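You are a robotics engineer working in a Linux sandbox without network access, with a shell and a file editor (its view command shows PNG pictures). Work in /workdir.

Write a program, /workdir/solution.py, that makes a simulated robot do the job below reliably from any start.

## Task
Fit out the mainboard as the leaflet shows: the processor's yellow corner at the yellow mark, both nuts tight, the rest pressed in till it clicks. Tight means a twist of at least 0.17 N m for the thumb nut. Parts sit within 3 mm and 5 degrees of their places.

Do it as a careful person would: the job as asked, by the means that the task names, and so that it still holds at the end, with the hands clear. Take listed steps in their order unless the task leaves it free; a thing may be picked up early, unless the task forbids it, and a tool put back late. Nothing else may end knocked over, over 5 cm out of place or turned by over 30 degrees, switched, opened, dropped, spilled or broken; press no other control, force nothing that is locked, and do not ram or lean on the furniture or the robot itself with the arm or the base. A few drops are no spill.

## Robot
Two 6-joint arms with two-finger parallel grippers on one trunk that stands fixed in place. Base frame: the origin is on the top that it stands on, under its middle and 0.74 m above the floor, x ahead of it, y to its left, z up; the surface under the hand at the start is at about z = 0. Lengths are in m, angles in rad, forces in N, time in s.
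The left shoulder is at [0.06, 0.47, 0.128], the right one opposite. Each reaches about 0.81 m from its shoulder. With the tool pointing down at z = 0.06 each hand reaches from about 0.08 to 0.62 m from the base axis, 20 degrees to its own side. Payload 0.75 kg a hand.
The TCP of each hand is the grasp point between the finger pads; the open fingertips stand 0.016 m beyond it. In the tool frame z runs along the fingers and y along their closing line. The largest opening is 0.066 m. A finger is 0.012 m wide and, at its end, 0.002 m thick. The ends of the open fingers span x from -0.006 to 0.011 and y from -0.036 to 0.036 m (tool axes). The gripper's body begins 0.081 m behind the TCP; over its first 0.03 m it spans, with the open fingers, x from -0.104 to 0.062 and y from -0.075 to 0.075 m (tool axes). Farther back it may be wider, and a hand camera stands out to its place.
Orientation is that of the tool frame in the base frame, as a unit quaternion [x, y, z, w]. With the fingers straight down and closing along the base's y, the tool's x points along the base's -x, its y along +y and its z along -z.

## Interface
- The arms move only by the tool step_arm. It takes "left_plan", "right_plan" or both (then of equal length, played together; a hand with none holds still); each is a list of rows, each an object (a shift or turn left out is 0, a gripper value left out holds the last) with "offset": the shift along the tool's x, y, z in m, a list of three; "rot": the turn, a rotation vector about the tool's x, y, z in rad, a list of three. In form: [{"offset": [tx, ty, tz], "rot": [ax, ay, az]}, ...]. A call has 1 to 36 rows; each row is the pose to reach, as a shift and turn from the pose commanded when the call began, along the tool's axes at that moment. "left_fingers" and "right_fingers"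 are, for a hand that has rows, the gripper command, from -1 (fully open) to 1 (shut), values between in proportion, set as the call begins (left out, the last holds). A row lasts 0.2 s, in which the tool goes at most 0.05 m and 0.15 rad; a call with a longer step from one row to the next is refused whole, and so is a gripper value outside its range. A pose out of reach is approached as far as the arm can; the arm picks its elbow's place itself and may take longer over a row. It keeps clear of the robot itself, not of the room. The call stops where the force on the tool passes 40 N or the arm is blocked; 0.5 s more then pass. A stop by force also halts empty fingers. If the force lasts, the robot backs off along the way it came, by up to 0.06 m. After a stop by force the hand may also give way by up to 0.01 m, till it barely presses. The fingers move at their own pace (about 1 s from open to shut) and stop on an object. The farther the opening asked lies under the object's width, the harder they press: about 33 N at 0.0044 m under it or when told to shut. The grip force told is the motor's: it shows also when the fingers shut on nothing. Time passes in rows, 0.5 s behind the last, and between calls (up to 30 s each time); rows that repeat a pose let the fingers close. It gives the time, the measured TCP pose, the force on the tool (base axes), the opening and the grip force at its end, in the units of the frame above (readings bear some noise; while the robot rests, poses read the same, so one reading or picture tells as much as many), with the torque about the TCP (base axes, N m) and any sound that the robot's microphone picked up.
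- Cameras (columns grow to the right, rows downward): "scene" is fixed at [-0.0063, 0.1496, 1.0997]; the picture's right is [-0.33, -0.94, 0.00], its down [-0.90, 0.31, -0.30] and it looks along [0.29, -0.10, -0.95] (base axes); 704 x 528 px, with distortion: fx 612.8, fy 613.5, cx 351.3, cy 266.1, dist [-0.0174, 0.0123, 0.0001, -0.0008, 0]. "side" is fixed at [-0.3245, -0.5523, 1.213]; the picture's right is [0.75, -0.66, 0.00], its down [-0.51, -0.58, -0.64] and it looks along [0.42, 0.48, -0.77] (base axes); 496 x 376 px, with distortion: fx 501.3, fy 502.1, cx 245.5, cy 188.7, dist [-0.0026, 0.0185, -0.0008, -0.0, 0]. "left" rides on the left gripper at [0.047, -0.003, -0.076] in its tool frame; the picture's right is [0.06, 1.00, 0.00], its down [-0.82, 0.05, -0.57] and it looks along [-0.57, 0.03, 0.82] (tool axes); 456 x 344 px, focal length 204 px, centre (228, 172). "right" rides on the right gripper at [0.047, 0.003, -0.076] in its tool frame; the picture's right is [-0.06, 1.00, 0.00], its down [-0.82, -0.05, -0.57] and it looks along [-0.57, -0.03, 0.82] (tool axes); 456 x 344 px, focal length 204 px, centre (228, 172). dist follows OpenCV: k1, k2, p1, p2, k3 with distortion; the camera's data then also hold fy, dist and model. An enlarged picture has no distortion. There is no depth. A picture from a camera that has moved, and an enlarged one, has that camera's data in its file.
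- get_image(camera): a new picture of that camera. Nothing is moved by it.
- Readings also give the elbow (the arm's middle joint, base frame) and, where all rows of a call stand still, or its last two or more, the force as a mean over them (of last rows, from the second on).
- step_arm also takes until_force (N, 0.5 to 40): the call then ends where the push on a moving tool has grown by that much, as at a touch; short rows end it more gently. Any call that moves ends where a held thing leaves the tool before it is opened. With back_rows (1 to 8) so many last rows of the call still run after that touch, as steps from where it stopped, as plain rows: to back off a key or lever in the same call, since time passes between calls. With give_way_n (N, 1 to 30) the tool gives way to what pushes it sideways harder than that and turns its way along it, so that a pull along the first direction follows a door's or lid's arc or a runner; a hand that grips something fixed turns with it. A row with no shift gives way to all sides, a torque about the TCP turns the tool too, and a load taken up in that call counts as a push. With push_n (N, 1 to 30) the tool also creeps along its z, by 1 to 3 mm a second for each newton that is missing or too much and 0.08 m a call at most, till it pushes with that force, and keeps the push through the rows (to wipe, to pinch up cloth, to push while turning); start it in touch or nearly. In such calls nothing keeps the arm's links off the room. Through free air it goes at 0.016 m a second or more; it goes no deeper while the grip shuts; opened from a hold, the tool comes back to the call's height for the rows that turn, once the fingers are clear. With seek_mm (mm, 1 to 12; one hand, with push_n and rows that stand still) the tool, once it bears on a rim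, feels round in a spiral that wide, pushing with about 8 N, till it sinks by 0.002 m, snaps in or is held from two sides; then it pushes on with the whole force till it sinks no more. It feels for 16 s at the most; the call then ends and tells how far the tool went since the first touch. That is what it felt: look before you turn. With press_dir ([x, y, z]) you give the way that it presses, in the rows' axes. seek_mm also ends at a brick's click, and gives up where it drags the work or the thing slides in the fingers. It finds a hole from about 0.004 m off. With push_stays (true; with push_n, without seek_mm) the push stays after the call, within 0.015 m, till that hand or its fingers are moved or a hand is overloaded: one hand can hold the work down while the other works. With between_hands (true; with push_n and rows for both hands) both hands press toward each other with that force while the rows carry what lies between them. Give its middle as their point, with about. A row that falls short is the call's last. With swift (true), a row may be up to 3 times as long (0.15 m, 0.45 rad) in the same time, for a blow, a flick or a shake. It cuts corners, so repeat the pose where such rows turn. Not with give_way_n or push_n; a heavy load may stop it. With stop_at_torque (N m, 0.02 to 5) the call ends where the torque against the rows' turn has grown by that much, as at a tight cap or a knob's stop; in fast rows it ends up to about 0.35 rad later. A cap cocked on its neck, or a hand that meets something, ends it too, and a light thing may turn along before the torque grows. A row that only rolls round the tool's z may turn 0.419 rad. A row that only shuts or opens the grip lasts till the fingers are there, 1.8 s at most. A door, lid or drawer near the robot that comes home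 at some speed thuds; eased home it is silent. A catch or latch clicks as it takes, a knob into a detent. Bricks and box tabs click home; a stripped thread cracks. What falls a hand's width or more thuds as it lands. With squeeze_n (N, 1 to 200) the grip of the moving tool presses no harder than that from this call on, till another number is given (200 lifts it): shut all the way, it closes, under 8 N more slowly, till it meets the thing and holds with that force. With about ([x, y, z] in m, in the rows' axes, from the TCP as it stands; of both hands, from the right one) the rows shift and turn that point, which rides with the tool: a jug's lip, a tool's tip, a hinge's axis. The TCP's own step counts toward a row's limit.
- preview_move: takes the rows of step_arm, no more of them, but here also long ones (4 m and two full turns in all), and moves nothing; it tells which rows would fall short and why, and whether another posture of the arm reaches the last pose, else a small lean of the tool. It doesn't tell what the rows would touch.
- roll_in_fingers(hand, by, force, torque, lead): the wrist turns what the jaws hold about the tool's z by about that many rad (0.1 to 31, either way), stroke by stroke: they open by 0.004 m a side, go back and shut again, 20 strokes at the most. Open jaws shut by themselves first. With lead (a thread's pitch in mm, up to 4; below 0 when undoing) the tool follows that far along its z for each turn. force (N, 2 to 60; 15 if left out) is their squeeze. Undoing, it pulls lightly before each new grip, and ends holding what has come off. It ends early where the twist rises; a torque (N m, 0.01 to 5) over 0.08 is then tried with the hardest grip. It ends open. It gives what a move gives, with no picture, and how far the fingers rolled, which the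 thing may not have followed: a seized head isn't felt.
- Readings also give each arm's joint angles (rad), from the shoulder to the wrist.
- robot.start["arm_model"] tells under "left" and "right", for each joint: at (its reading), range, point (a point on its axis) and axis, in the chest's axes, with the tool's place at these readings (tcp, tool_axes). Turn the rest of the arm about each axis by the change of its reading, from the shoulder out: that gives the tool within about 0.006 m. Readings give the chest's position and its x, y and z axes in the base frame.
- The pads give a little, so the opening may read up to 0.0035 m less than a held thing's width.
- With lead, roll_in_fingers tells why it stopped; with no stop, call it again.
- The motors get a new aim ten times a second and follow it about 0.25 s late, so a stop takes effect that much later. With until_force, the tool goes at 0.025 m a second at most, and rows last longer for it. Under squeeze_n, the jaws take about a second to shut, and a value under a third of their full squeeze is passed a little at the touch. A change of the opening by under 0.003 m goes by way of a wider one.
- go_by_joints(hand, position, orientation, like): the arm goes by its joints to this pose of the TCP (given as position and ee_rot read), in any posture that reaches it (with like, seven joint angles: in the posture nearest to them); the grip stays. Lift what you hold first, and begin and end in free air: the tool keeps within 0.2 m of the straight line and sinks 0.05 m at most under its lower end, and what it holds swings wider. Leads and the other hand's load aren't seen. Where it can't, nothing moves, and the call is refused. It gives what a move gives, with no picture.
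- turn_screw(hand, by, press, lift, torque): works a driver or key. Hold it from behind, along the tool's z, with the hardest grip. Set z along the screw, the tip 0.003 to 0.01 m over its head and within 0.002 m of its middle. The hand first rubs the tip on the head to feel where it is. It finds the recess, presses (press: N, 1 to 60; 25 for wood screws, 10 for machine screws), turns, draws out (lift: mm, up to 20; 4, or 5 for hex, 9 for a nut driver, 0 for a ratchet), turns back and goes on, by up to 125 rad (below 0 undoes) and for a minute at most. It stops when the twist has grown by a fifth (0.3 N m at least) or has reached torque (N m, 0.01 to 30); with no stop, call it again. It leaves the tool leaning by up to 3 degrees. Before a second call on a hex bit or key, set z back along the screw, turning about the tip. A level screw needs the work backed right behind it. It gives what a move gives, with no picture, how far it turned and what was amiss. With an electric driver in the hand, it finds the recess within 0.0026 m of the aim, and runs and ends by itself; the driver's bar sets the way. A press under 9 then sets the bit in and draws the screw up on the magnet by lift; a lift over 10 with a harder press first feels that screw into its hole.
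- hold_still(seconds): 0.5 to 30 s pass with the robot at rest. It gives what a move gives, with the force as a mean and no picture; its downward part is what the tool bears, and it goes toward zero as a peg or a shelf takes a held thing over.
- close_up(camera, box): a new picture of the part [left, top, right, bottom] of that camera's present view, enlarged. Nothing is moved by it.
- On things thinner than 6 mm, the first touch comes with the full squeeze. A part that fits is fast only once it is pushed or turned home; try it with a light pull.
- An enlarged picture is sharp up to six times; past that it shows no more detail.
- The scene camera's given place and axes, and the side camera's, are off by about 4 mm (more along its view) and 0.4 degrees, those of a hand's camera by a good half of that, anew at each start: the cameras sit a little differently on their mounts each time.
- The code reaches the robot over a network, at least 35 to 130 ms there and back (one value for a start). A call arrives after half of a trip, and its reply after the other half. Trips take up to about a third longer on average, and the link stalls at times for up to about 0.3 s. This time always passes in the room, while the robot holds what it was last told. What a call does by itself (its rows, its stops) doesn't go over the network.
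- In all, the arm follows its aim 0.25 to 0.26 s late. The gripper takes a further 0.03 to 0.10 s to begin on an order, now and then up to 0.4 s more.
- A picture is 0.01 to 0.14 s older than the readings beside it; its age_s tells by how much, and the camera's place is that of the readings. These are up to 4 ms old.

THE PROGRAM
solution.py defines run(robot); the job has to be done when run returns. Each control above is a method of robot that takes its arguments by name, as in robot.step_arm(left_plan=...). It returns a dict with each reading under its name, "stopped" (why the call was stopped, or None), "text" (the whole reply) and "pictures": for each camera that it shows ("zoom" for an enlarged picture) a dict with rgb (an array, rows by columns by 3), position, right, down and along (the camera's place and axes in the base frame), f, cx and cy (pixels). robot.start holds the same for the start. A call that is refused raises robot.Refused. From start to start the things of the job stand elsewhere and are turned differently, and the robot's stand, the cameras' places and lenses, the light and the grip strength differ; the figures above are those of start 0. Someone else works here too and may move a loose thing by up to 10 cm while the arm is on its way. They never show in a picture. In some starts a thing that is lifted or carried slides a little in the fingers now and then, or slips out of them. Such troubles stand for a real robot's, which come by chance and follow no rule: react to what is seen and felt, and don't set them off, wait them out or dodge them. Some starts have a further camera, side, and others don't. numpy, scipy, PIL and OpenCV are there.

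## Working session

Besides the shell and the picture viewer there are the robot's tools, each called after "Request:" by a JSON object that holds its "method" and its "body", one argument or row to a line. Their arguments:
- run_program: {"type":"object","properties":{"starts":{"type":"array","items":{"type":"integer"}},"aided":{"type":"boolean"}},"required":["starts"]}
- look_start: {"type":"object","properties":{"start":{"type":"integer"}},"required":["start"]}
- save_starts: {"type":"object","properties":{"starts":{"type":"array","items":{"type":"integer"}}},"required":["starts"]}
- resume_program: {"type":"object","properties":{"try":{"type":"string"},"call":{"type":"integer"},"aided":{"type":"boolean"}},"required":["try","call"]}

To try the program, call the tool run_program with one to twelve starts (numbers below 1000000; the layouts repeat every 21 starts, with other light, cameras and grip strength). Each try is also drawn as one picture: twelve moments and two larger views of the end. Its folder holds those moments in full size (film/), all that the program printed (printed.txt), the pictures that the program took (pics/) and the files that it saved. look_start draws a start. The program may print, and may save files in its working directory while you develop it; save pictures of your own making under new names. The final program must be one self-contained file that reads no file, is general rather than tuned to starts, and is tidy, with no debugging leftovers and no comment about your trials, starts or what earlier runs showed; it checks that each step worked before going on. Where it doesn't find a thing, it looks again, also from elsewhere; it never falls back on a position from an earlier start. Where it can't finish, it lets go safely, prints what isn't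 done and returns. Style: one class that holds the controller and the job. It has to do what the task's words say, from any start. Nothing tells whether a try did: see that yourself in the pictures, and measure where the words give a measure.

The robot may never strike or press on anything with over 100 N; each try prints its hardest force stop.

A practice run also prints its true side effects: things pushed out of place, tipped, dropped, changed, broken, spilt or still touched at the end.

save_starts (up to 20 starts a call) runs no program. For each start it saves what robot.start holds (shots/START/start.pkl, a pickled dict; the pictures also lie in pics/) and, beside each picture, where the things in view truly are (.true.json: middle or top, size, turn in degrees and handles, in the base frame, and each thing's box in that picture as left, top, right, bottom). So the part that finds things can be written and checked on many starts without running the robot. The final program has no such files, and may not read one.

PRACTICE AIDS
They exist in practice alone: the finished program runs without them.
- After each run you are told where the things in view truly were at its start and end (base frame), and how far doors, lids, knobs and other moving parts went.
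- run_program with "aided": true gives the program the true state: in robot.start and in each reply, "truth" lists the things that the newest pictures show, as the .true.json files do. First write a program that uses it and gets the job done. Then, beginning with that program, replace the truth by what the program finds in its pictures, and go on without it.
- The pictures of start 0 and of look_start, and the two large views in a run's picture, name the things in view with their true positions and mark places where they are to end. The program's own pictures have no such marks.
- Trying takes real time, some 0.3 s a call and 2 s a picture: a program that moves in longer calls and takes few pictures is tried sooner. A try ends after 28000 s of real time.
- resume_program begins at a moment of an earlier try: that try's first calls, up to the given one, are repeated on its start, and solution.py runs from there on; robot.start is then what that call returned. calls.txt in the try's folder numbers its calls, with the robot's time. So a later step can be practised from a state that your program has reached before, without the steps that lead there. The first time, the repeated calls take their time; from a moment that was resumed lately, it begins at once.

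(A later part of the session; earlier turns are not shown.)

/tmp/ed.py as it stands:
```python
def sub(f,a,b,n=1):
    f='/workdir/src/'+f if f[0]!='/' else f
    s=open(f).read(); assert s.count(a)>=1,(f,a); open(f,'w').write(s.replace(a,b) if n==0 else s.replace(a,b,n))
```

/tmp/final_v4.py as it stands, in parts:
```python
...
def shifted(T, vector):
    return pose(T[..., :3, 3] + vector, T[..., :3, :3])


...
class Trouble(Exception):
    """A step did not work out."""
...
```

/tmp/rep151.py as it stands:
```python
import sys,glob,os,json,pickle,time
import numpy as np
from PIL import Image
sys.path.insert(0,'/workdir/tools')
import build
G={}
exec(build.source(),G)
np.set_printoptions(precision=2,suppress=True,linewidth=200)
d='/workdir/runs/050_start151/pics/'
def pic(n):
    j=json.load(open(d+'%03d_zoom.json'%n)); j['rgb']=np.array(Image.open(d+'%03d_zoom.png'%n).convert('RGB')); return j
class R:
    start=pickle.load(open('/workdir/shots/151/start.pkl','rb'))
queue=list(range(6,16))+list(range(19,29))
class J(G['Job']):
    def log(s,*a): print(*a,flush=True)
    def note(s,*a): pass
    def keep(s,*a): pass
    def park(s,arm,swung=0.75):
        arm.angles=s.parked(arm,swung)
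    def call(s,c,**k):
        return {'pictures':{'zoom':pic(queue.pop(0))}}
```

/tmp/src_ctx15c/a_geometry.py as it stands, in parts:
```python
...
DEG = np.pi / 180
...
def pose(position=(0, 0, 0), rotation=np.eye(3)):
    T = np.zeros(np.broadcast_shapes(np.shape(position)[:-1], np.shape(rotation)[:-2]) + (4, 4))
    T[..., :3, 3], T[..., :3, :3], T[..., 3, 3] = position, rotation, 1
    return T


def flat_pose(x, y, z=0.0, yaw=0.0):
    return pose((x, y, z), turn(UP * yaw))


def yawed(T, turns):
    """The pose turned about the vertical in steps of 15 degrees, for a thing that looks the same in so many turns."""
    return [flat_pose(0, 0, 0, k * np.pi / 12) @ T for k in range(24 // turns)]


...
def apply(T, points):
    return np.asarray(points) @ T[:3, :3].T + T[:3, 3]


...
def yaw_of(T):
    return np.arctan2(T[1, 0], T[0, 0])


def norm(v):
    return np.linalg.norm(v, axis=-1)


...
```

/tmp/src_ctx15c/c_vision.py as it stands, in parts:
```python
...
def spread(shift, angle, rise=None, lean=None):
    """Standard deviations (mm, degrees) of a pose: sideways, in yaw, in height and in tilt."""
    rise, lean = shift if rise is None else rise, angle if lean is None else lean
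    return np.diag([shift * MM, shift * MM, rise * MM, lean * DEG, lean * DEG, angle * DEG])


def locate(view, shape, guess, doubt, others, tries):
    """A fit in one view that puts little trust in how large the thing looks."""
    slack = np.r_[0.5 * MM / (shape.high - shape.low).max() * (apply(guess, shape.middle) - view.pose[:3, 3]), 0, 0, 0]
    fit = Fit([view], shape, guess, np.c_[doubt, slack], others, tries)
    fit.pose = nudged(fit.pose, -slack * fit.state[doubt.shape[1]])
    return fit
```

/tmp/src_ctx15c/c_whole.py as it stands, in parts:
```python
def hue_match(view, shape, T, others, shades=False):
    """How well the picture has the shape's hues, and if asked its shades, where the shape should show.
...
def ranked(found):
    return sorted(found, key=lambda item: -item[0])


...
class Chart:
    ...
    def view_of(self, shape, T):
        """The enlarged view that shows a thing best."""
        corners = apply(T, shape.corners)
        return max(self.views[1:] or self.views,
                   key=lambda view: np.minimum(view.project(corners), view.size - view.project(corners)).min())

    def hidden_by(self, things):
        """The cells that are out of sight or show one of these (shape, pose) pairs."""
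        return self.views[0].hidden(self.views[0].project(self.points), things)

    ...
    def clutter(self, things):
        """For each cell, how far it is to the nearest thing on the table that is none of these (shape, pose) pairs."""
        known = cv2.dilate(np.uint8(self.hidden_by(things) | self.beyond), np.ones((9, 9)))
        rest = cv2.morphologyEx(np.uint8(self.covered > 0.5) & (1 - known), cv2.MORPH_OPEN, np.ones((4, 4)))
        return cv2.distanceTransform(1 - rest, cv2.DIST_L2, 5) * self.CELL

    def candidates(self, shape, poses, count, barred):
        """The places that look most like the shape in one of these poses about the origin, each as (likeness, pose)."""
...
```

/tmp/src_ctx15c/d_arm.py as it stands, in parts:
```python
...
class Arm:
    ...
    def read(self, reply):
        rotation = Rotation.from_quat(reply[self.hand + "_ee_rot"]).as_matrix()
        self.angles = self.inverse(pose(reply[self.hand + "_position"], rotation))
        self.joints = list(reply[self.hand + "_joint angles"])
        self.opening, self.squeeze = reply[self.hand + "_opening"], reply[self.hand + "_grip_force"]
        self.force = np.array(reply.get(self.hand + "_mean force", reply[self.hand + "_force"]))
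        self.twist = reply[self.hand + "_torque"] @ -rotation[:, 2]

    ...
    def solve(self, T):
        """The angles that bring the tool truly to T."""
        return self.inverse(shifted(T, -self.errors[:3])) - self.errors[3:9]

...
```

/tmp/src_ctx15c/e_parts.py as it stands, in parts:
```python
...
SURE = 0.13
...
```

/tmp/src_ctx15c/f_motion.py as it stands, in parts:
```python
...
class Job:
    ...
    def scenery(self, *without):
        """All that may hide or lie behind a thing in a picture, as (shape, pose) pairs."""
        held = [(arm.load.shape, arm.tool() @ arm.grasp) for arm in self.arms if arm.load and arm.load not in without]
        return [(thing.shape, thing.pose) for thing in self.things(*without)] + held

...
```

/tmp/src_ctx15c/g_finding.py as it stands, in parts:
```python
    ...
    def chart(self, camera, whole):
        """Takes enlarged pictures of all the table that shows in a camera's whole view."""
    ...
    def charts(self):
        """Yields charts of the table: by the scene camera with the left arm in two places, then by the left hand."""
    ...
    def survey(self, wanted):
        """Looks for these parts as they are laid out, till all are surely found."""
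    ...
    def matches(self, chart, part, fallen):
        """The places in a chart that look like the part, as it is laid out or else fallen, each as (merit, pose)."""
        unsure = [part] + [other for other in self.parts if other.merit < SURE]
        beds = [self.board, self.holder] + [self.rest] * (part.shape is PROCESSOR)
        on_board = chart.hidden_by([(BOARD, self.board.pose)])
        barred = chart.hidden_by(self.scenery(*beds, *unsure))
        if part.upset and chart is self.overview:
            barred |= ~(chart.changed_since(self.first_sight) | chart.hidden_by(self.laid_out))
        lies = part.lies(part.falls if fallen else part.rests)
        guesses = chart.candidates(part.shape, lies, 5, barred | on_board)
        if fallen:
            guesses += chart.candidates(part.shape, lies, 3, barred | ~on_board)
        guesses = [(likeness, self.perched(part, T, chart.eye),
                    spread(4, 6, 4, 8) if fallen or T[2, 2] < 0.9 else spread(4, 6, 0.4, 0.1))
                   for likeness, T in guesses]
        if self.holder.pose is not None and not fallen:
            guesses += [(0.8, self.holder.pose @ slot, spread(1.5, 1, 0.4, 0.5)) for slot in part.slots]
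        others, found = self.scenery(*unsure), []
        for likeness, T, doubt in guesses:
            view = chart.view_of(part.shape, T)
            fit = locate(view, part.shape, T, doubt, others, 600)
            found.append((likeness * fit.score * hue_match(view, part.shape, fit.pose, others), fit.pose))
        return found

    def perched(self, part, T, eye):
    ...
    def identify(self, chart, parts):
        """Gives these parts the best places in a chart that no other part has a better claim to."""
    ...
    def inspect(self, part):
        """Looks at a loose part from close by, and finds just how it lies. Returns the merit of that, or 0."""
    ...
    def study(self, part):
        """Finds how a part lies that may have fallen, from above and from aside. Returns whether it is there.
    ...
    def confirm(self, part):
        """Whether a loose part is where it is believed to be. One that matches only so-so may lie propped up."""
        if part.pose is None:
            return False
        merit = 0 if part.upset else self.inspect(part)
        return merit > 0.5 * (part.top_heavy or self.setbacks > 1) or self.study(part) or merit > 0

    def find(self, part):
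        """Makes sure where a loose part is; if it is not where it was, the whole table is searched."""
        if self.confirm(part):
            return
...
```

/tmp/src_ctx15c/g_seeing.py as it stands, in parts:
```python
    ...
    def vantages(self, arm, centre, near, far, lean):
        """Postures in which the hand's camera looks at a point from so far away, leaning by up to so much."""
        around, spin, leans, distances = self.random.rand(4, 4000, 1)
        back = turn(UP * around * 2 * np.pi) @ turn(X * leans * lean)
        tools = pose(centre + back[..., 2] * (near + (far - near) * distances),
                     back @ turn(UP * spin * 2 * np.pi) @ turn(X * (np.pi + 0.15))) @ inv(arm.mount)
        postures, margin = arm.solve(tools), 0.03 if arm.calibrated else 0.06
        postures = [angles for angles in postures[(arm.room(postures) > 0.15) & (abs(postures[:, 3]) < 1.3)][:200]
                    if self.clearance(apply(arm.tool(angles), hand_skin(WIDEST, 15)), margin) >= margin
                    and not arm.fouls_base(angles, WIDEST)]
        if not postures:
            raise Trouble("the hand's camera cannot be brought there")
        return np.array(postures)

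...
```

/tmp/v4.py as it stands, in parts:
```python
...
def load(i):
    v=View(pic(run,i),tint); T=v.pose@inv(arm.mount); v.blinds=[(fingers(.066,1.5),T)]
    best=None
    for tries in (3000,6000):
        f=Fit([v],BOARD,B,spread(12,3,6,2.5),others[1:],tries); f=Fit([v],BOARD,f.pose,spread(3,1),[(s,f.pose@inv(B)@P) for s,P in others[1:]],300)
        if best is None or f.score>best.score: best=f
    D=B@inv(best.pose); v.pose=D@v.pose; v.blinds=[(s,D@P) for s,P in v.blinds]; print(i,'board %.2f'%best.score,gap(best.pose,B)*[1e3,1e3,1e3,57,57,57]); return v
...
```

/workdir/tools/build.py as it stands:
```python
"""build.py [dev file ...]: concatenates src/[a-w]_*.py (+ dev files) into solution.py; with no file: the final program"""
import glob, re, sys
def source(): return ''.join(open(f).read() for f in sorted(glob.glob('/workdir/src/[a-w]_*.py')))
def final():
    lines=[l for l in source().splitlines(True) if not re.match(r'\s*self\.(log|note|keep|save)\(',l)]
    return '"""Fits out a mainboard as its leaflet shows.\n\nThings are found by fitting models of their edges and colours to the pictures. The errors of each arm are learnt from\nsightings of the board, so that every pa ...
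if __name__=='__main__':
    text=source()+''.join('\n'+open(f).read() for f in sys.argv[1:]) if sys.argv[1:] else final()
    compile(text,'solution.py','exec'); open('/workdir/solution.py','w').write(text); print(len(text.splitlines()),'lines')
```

```bash
cd /workdir; python3 - <<'EOF'
s=open('/tmp/rep151.py').read()
s=s.replace("""        arm.angles=s.parked(arm,swung)
""","""        goal=G['flat_pose'](*arm.shoulder[:2],0.3,swung*np.sign(arm.shoulder[1]))@G['pose'](G['X']*0.19,G['turn'](G['Y']*np.pi))
        arm.angles=arm.solve(goal[None])[0]
""")
s+='''
j=J(R()); j.survey(j.parts)
c=j.cooler
print('cooler',c.pose,c.merit)
for m,T in G['ranked'](j.matches(j.overview,c,False)): print('%.2f'%m,G['apply'](T,c.shape.middle)*1e3)
print('leaflets',[t.pose[:3,3] for t in j.leaflets])
import cv2
cv2.imwrite('/tmp/clut.png',np.uint8(np.clip(j.clutter*3000,0,255)))
j.left.calibrated=True
for p in (G['apply'](c.pose,c.shape.middle),np.array([.297,.481,.02])):
    try: print(p,len(j.vantages(j.left,p,.15,.29,.9)))
    except G['Trouble'] as e: print(p,e)
'''
open('/tmp/rep151.py','w').write(s)
EOF
time python3 /tmp/rep151.py 2>&1 | cut -c1-900
```

```text
spot 39 0.71 0.65 [277.98 192.44] -88.88270665718717
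spot 6 0.39 0.46 [363.54  -0.47] -96.16284621961928
identify processor 0.27 (array([295., 354.,  17.]), array([0., 0., 1.])) cooler 0.06 (array([ 661., -261.,   21.]), array([-0., -0.,  1.])) first nut 0.82 (array([485., 333.,   8.]), array([-0.,  0.,  1.])) second nut 0.74 (array([447., 444.,   8.]), array([ 0., -0.,  1.])) beeper 0.36 (array([ 80., 254.,   7.]), array([-0., -0.,  1.])) fan 0.45 (array([539., 480.,   7.]), array([ 0., -0.,  1.])) first memory module 0.39 (array([397.,  27.,  28.]), array([0., 0., 1.])) second memory module 0.36 (array([393., -13.,  28.]), array([0., 0., 1.])) network card 0.49 (array([303.,   7.,  38.]), array([-0.,  0.,  1.])) sound card 0.71 (array([ 401., -100.,    9.]), array([-0.1,  1. ,  0. ])) heat sink 0.41 (array([431., 358.,   8.]), array([-0.,  0.,  1.])) boot stick 0.73 (array([388., -50.,  28.]), array([0., 0., 1.]))
identify cooler 0.06 (array([ 661., -261.,   21.]), array([-0., -0.,  1.]))
spot 39 0.71 0.64 [278.   192.44] -88.87345140871489
spot 6 0.39 0.46 [363.55  -0.46] -96.16616942525619
identify cooler 0.06 (array([ 661., -261.,   21.]), array([-0., -0.,  1.]))
identify cooler 0.06 (array([ 661., -261.,   21.]), array([-0., -0.,  1.]))
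Traceback (most recent call last):
  File "/tmp/rep151.py", line 25, in <module>
    j=J(R()); j.survey(j.parts)
              ~~~~~~~~^^^^^^^^^
  File "<string>", line 1204, in survey
  File "<string>", line 1194, in charts
  File "<string>", line 1110, in employ
  File "<string>", line 1428, in calibrate
  File "<string>", line 1088, in travel
  File "<string>", line 1042, in follow
  File "<string>", line 1027, in play
  File "<string>", line 1019, in send
  File "/tmp/rep151.py", line 23, in call
    return {'pictures':{'zoom':pic(queue.pop(0))}}
                                   ~~~~~~~~~^^^
IndexError: pop from empty list
real	0m29.717s
user	0m36.258s
sys	0m0.871s
```

```bash
cd /workdir; python3 - <<'EOF'
s=open('/tmp/rep151.py').read()
s=s[:s.index('j=J(R())')]
s+='''
globals().update({k:v for k,v in G.items() if not k.startswith('__')})
j=J(R())
ch=next(j.charts()); j.identify(ch,j.parts)
c=j.cooler
for fallen in (False,True):
    for m,T in ranked(j.matches(ch,c,fallen)): print(fallen,'%.2f'%m,apply(T,c.shape.middle)*1e3)
print('leaflets',[t.pose[:3,3] for t in j.leaflets])
print('fixtures',[t.pose[:3,3] for t in j.fixtures], j.rest.pose)
tr=json.load(open('/workdir/shots/151/pics/000_scene.true.json'))
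print([t for t in (tr if isinstance(tr,list) else tr.get('things',[])) if 'cooler' in t['name']])
lies=c.lies(c.rests)
for l,T in ch.candidates(c.shape,lies,12,ch.hidden_by(j.scenery(j.board,j.holder,c))): print('cand %.2f'%l,T[:3,3]*1e3,yaw_of(T)/DEG)
cell=np.unravel_index(norm(ch.points-(.297,.481,.012)).argmin(),ch.points.shape[:2]); print('beyond',ch.beyond[cell],'covered',ch.covered[cell],'hidden',ch.hidden_by(j.scenery(c))[cell])
import cv2
cv2.imwrite('/tmp/a.png',np.hstack([np.uint8(ch.beyond*255),np.uint8(np.clip(ch.covered,0,1)*255),np.uint8(ch.hidden_by(j.scenery(c))*255)]))
for yaw in range(0,180,15):
    T=flat_pose(.297,.481,0,yaw*DEG); v=ch.view_of(c.shape,T); o=j.scenery(c); f=locate(v,c.shape,T,spread(4,6,.4,.1),o,600); print(yaw,'%.2f %.2f'%(f.score,hue_match(v,c.shape,f.pose,o)),f.pose[:3,3]*1e3,yaw_of(f.pose)/DEG)
'''
open('/tmp/rep151b.py','w').write(s)
EOF
time python3 /tmp/rep151b.py 2>&1 | cut -c1-300; sed -n 60,112p src/c_whole.py
```

```text
spot 39 0.71 0.65 [277.98 192.44] -88.88270665718717
spot 6 0.39 0.46 [363.54  -0.47] -96.16284621961928
identify processor 0.27 (array([295., 354.,  17.]), array([0., 0., 1.])) cooler 0.06 (array([ 661., -261.,   21.]), array([-0., -0.,  1.])) first nut 0.82 (array([485., 333.,   8.]), array([-0.,  0.,  1.])) second nut 0.74 (array([447., 444.,   8.]), array([ 0., -0.,  1.])) beeper 0.36 (array([ 80.,
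False 0.06 [ 660.56 -260.85   21.4 ]
False 0.05 [309.62 515.15  21.38]
False 0.03 [ 589.94 -303.28   21.37]
False 0.02 [540.9  220.51  21.37]
False 0.02 [542.61 169.8   21.36]
True 0.06 [ 659.42 -262.34   22.47]
True 0.04 [257.67  93.64  28.49]
True 0.03 [311.14 520.04  25.45]
True 0.03 [321.65 286.44  26.26]
True 0.03 [537.61 169.63  27.08]
True 0.02 [303.12 216.72  50.59]
True 0.01 [228.09 528.17  50.52]
True 0.01 [159.96 527.96  26.25]
leaflets [array([0.64, 0.09, 0.  ])]
fixtures [array([0., 0., 0.]), array([0.06, 0.47, 0.  ]), array([ 0.06, -0.47,  0.  ])] None
[{'name': 'processor cooler', 'centre': [0.297, 0.481, 0.021], 'size': [0.052, 0.104, 0.042], 'yaw': -97.0, 'tilt': 0, 'foot_top_z': [0.0, 0.043], 'box': [199, 157, 252, 200]}, {'name': 'cooler fan', 'centre': [0.525, 0.468, 0.008], 'size': [0.05, 0.05, 0.015], 'yaw': 151.0, 'tilt': 0, 'foot_top_z':
cand 0.38 [309. 511.   0.] 135.0
cand 0.27 [ 653. -269.    0.] 0.0
cand 0.25 [537. 221.   0.] 0.0
cand 0.23 [ 585. -299.    0.] 89.99999999999999
cand 0.22 [537. 175.   0.] 0.0
cand 0.21 [35. 41.  0.] 45.00000000000001
cand 0.21 [281. 477.   0.] 45.00000000000001
cand 0.20 [329. 291.   0.] 89.99999999999999
cand 0.20 [323.  77.   0.] 59.99999999999999
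cand 0.20 [ 543. -285.    0.] 0.0
cand 0.20 [261.  95.   0.] 89.99999999999999
cand 0.20 [ 677. -229.    0.] 89.99999999999999
beyond False covered 0.944595 hidden False
0 0.43 0.86 [302.64 492.7    0.1 ] -6.5395712938282164
15 0.17 0.69 [298.99 482.09   0.02] 16.40670542719821
30 0.12 0.68 [299.22 480.37   0.  ] 31.617233664744692
45 0.20 0.69 [300.6  486.27   0.04] 47.78092846684529
60 0.26 0.73 [303.59 487.3    0.06] 62.04651940403676
75 0.78 0.90 [308.14 492.35   0.13] 82.95758805985969
90 0.42 0.86 [296.93 493.67   0.08] 83.06879776402123
105 0.18 0.71 [300.62 484.36   0.05] 106.31169993817446
120 0.15 0.68 [296.79 483.22   0.02] 121.86479213640739
135 0.13 0.66 [295.79 485.35   0.02] 134.71871209989573
150 0.23 0.69 [302.49 486.45   0.05] 151.85211253703673
165 0.30 0.67 [307.05 486.23   0.07] 172.62037612844037

    def __init__(self, views):
        self.views, self.eye = views, views[0].pose[:3, 3]
        points = self.grid(self.CELL / 2)
        pixels = views[0].project(points)
        whole, seen = views[0].sample(pixels), ~views[0].hidden(pixels)
        rgb, best = whole.copy(), np.zeros(seen.shape)
        for view in views[1:]:
            pixels = view.project(points)
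            margin = np.minimum(pixels, view.size - pixels).min(-1)
            if (margin > best).any():
                tile = view.sample(pixels)[margin > best]
                rgb[margin > best] = tile * np.median((whole[margin > best] + 1) / (tile + 1))
                best = np.maximum(best, margin)
        pixels = rgb[seen][::5]
        rgb *= 200 / np.median(pixels[pixels.sum(1) > np.median(pixels.sum(1))], 0)
        chroma, bright = tone(rgb)
        busy = cv2.GaussianBlur(abs(bright - cv2.GaussianBlur(bright, None, 2)), None, 2)
        plain = np.exp(-0.5 * chroma_misfit(chroma, TABLE) - (busy / 0.05) ** 2) * (bright > np.log(90))
        coarse = functools.partial(cv2.resize, dsize=None, fx=0.5, fy=0.5, interpolation=cv2.INTER_AREA)
        misfits = (chroma_misfit(chroma, c) + ((bright - BRIGHTNESS[c]) / STRAY[c]) ** 2 for c in range(HIDDEN))
        self.suits = [coarse(np.float32(np.exp(-0.5 * misfit) * (1 - plain) * seen)) for misfit in misfits]
        self.suits[FINS] *= coarse(np.minimum(busy / 0.15, 1))
        self.covered = coarse(np.float32((1 - plain) * seen))
        self.points, self.tones = self.grid(self.CELL), coarse(np.float32(np.dstack([chroma * 8, bright, seen])))
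        strips = cv2.morphologyEx(np.uint8(self.covered > 0.5), cv2.MORPH_OPEN, np.ones((101, 1)))
        self.beyond = (cv2.dilate(strips, np.ones((21, 7))) > 0) & (self.points[..., 1] > 0.5)
        self.middle = self.points[coarse(np.float32(seen)) > 0].mean(0)

    @classmethod
    def grid(cls, step):
        axes = [np.arange(low + step / 2, high, step) for low, high in cls.AREA.T]
        return np.stack(np.meshgrid(*axes, cls.LEVEL, indexing="ij"), -1)[:, :, 0]

    def view_of(self, shape, T):
        """The enlarged view that shows a thing best."""
        corners = apply(T, shape.corners)
        return max(self.views[1:] or self.views,
                   key=lambda view: np.minimum(view.project(corners), view.size - view.project(corners)).min())

    def hidden_by(self, things):
        """The cells that are out of sight or show one of these (shape, pose) pairs."""
        return self.views[0].hidden(self.views[0].project(self.points), things)

    def changed_since(self, earlier):
        """The cells near which the same camera now shows something else, or that it did not show both times."""
        changed = (norm(self.tones - earlier.tones) > 0.4) | (self.tones[..., -1] < 1)
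        changed = cv2.morphologyEx(np.uint8(changed), cv2.MORPH_OPEN, np.ones((2, 2)))
        return cv2.erode(cv2.dilate(changed, np.ones((23, 23))), np.ones((15, 15))) > 0

    def clutter(self, things):
        """For each cell, how far it is to the nearest thing on the table that is none of these (shape, pose) pairs."""
        known = cv2.dilate(np.uint8(self.hidden_by(things) | self.beyond), np.ones((9, 9)))
real	0m27.842s
user	0m32.740s
sys	0m0.872s
```

View /tmp/a.png

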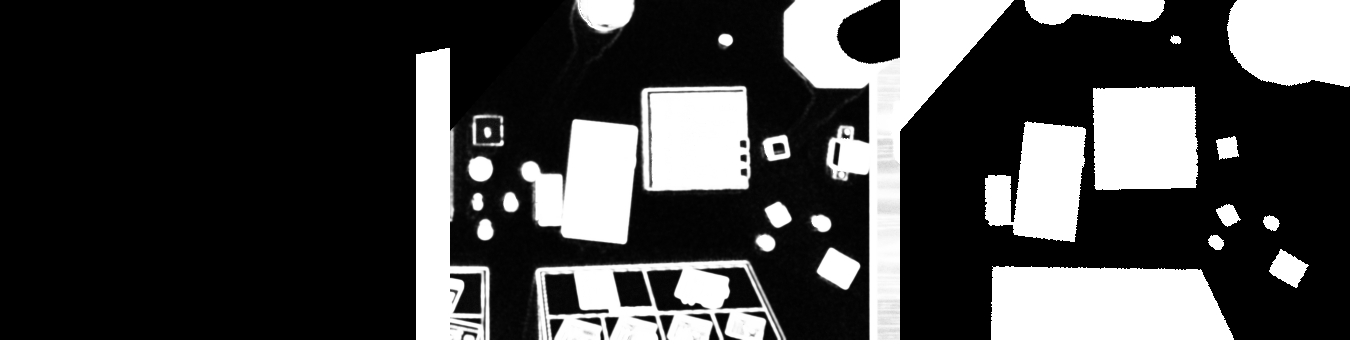

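```bash
cd /workdir; cp -r src /tmp/src_v4; grep -n "class Trouble" -B2 -A4 src/*.py; python3 - <<'EOF'
exec(open('/tmp/ed.py').read())
sub('g_finding.py','''        others, found = self.scenery(*unsure), []
        for likeness, T, doubt in guesses:
            view = chart.view_of(part.shape, T)
            fit = locate(view, part.shape, T, doubt, others, 600)
            found.append((likeness * fit.score * hue_match(view, part.shape, fit.pose, others), fit.pose))
        return found
''','''        others = self.scenery(*unsure)

        def rate(likeness, T, doubt):
            view = chart.view_of(part.shape, T)
            fit = locate(view, part.shape, T, doubt, others, 600)
            return likeness * fit.score * hue_match(view, part.shape, fit.pose, others), fit.pose

        found = [rate(*guess) for guess in guesses]
        if not fallen and ranked(found)[0][0] < SURE:
            likeness, best, _ = guesses[0]
            turned = [shifted(T, apply(best, part.shape.middle) * (1, 1, 0)) for T in lies[:24]]
            _, T = ranked(rate(likeness, T, spread(12, 6, 0.4, 0.1)) for T in turned)[0]
            found.append(rate(likeness, T, spread(4, 6, 0.4, 0.1)))
        return found
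''')
sub('g_finding.py','''        merit = 0 if part.upset else self.inspect(part)
        return merit > 0.5 * (part.top_heavy or self.setbacks > 1) or self.study(part) or merit > 0
''','''        try:
            merit = 0 if part.upset else self.inspect(part)
            return merit > 0.5 * (part.top_heavy or self.setbacks > 1) or self.study(part) or merit > 0
        except OutOfSight:
            return False
''')
sub('g_seeing.py','''raise Trouble("the hand's camera cannot be brought there")''','''raise OutOfSight("the hand's camera cannot be brought there")''')
EOF
grep -n "def lies" -A14 src/e_parts.py; grep -n "rests" src/e_parts.py; for d in runs/050_start*; do echo $d $(stat -c %y $d/printed.txt | cut -c12-19) $(stat -c %y $d/pics/000_scene.png | cut -c12-19) $(wc -l < $d/calls.txt); done; stat -c %y /tmp/final_v4.py; nproc
```

```text
src/f_motion.py-6-
src/f_motion.py-7-
src/f_motion.py:8:class Trouble(Exception):
src/f_motion.py-9-    """A step did not work out."""
src/f_motion.py-10-
src/f_motion.py-11-
src/f_motion.py-12-class Job:
51:    def lies(self, faces):
52-        """The poses about the origin in which it lies on one of these faces."""
53-        return [T for face in faces for T in yawed(face, len(self.seats) if abs(face[2, 2]) > 0.9 else 1)]
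54-
55-    def lose(self):
56-        self.pose, self.merit = None, 0
57-
58-    def around(self, margin=12 * MM):
59-        return np.array(list(itertools.product(*zip(self.shape.low - margin, self.shape.high + margin))))
60-
61-    def stand_off(self, grasp, distance):
62-        """The tool's pose on its way down to a grasp, with the fingertips still this far over the part's top."""
63-        out = self.pose[2, :3] - grasp.tool[:3, 1] * (self.pose[2, :3] @ grasp.tool[:3, 1])
64-        out /= norm(out) + 1e-9
65-        top = ((self.shape.corners - apply(grasp.tool, TIP)) @ out).max()
20:    `rim` is the height over the seat at which a part rests that has missed it, and `force` is what makes it click.
23:    It is laid out on one of its `rests` and may end up on one of its `falls`; to get a better grasp it is set
37:        self.rests, self.stages = self.faces[:1], [self.faces[:1], self.faces[3:5]]
39:            self.rests, self.stages = self.faces[1:3], [self.faces[1:3] if self.flat else self.faces[1:5]]
43:            self.rests = [pose(-REST.low * UP)]
45:            self.rests = [shape.resting(side * Y + lean * UP) for side in SIDES for lean in (-0.4, 0, 0.4)]
runs/050_start134 04:31:04 00:00:00 956
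runs/050_start135 04:27:45 00:00:00 804
runs/050_start136 04:24:57 00:00:00 780
runs/050_start139 04:25:25 00:00:00 777
runs/050_start140 04:28:14 00:00:00 866
runs/050_start141 04:25:54 00:00:00 848
runs/050_start143 04:26:01 00:00:00 841
runs/050_start145 04:32:25 00:00:00 980
runs/050_start147 04:29:02 00:00:00 891
runs/050_start151 04:17:22 00:00:00 567
runs/050_start153 04:22:22 00:00:00 723
runs/050_start167 04:26:28 00:00:00 841
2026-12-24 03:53:00.726817538 +0000
2
```

```bash
cd /workdir; grep -n "^def yawed" -A5 src/*.py; python3 - <<'EOF'
exec(open('/tmp/ed.py').read())
sub('g_finding.py','''            likeness, best, _ = guesses[0]
            turned = [shifted(T, apply(best, part.shape.middle) * (1, 1, 0)) for T in lies[:24]]
''','''            likeness, best, _ = guesses[0]
            middle = apply(best, part.shape.middle) * (1, 1, 0)
            turned = [shifted(T, middle) for T in yawed(shifted(best, -middle), 2)]
''')
sub('g_finding.py','''        """The places in a chart that look like the part, as it is laid out or else fallen, each as (merit, pose)."""
''','''        """The places in a chart that look like the part, as it is laid out or else fallen, each as (merit, pose).

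        If none is sure, the likeliest place is tried again with the part turned every way.
        """
''')
sub('f_motion.py','''    """A step did not work out."""
''','''    """A step did not work out."""


class OutOfSight(Trouble):
    """A place cannot be looked at from close by."""
''')
s=open('/tmp/rep151.py').read()
s=s[:s.index('j=J(R())')]
s+='''
globals().update({k:v for k,v in G.items() if not k.startswith('__')})
j=J(R())
ch=next(j.charts()); t=time.process_time(); j.identify(ch,j.parts); print('cpu',time.process_time()-t)
c=j.cooler; print(c.merit,c.pose[:3,3],yaw_of(c.pose)/DEG)
j.clutter=ch.clutter(j.scenery()); j.left.calibrated=True; j.setbacks=0
c.pose=flat_pose(.661,-.261,0,0); print('confirm at the wrong place:',j.confirm(c))
'''
open('/tmp/rep151c.py','w').write(s)
EOF
(time python3 /tmp/rep151c.py 2>&1 | cut -c1-330) 2>&1 & 
python3 tools/build.py; python3 /tmp/lint.py; wait
```

```text
src/a_geometry.py:37:def yawed(T, turns):
src/a_geometry.py-38-    """The pose turned about the vertical in steps of 15 degrees, for a thing that looks the same in so many turns."""
src/a_geometry.py-39-    return [flat_pose(0, 0, 0, k * np.pi / 12) @ T for k in range(24 // turns)]
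src/a_geometry.py-40-
src/a_geometry.py-41-
src/a_geometry.py-42-def inv(T):
2079 lines
unused globals {'_', 'run'}
unused attrs set()
unknown self attrs {'LEVEL', 'SAG', 'BLEED', 'CELL', 'DOUBT', 'SWELL', 'STIFFNESS', 'PLAY', 'NOISE'}
colours unused []
spot 39 0.71 0.65 [277.98 192.44] -88.88270665718717
spot 6 0.39 0.46 [363.54  -0.47] -96.16284621961928
identify processor 0.27 (array([295., 354.,  17.]), array([0., 0., 1.])) cooler 0.26 (array([308., 492.,  21.]), array([-0.,  0.,  1.])) first nut 0.82 (array([485., 333.,   8.]), array([-0.,  0.,  1.])) second nut 0.74 (array([447., 444.,   8.]), array([ 0., -0.,  1.])) beeper 0.36 (array([ 80., 254.,   7.]), array([-0., -0.,  
cpu 18.312386144999998
0.26381932845485767 [0.31 0.49 0.  ] -97.06677099049467
confirm at the wrong place: False

real	0m21.730s
user	0m25.918s
sys	0m0.628s
```

```bash
cd /workdir; python3 - <<'EOF'
exec(open('/tmp/ed.py').read())
sub('g_finding.py','yawed(shifted(best, -middle), 2)','yawed(shifted(best, -middle), 1)')
EOF
python3 tools/build.py; cp solution.py /tmp/final_v5.py; diff /tmp/final_v4.py solution.py; awk 'length>120' solution.py | wc -l; python3 /tmp/rep151c.py 2>&1 | tail -3 | cut -c1-200; python3 -c "import solution; print(solution.run)"; rm -rf __pycache__; ls runs | sed 's/.*start//' | sort -nu | tr '\n' ' '
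```

```text
2079 lines
985a986,989
> class OutOfSight(Trouble):
>     """A place cannot be looked at from close by."""
> 
> 
1232c1236,1239
<         """The places in a chart that look like the part, as it is laid out or else fallen, each as (merit, pose)."""
---
>         """The places in a chart that look like the part, as it is laid out or else fallen, each as (merit, pose).
> 
>         If none is sure, the likeliest place is tried again with the part turned every way.
>         """
1248,1249c1255,1257
<         others, found = self.scenery(*unsure), []
<         for likeness, T, doubt in guesses:
---
>         others = self.scenery(*unsure)
> 
>         def rate(likeness, T, doubt):
1252c1260,1268
<             found.append((likeness * fit.score * hue_match(view, part.shape, fit.pose, others), fit.pose))
---
>             return likeness * fit.score * hue_match(view, part.shape, fit.pose, others), fit.pose
> 
>         found = [rate(*guess) for guess in guesses]
>         if not fallen and ranked(found)[0][0] < SURE:
>             likeness, best, _ = guesses[0]
>             middle = apply(best, part.shape.middle) * (1, 1, 0)
>             turned = [shifted(T, middle) for T in yawed(shifted(best, -middle), 1)]
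>             _, T = ranked(rate(likeness, T, spread(12, 6, 0.4, 0.1)) for T in turned)[0]
>             found.append(rate(likeness, T, spread(4, 6, 0.4, 0.1)))
1334,1335c1350,1354
<         merit = 0 if part.upset else self.inspect(part)
<         return merit > 0.5 * (part.top_heavy or self.setbacks > 1) or self.study(part) or merit > 0
---
>         try:
>             merit = 0 if part.upset else self.inspect(part)
>             return merit > 0.5 * (part.top_heavy or self.setbacks > 1) or self.study(part) or merit > 0
>         except OutOfSight:
>             return False
1377c1396
<             raise Trouble("the hand's camera cannot be brought there")
---
>             raise OutOfSight("the hand's camera cannot be brought there")
0
cpu 19.161910213
0.26672664664151835 [0.31 0.49 0.  ] 82.93850838048819
confirm at the wrong place: False
<function run at 0x7f4f1c2c2fc0>
0 1 2 3 4 5 7 8 9 10 11 12 15 16 17 19 20 21 23 25 27 28 29 30 31 34 35 36 40 41 43 45 47 53 54 55 56 59 60 68 73 112 113 114 115 116 117 118 119 120 121 122 123 124 125 126 127 128 129 130 131 132 133 134 135 136 137 138 139 140 141 143 145 146 147 149 151 153 167 
```

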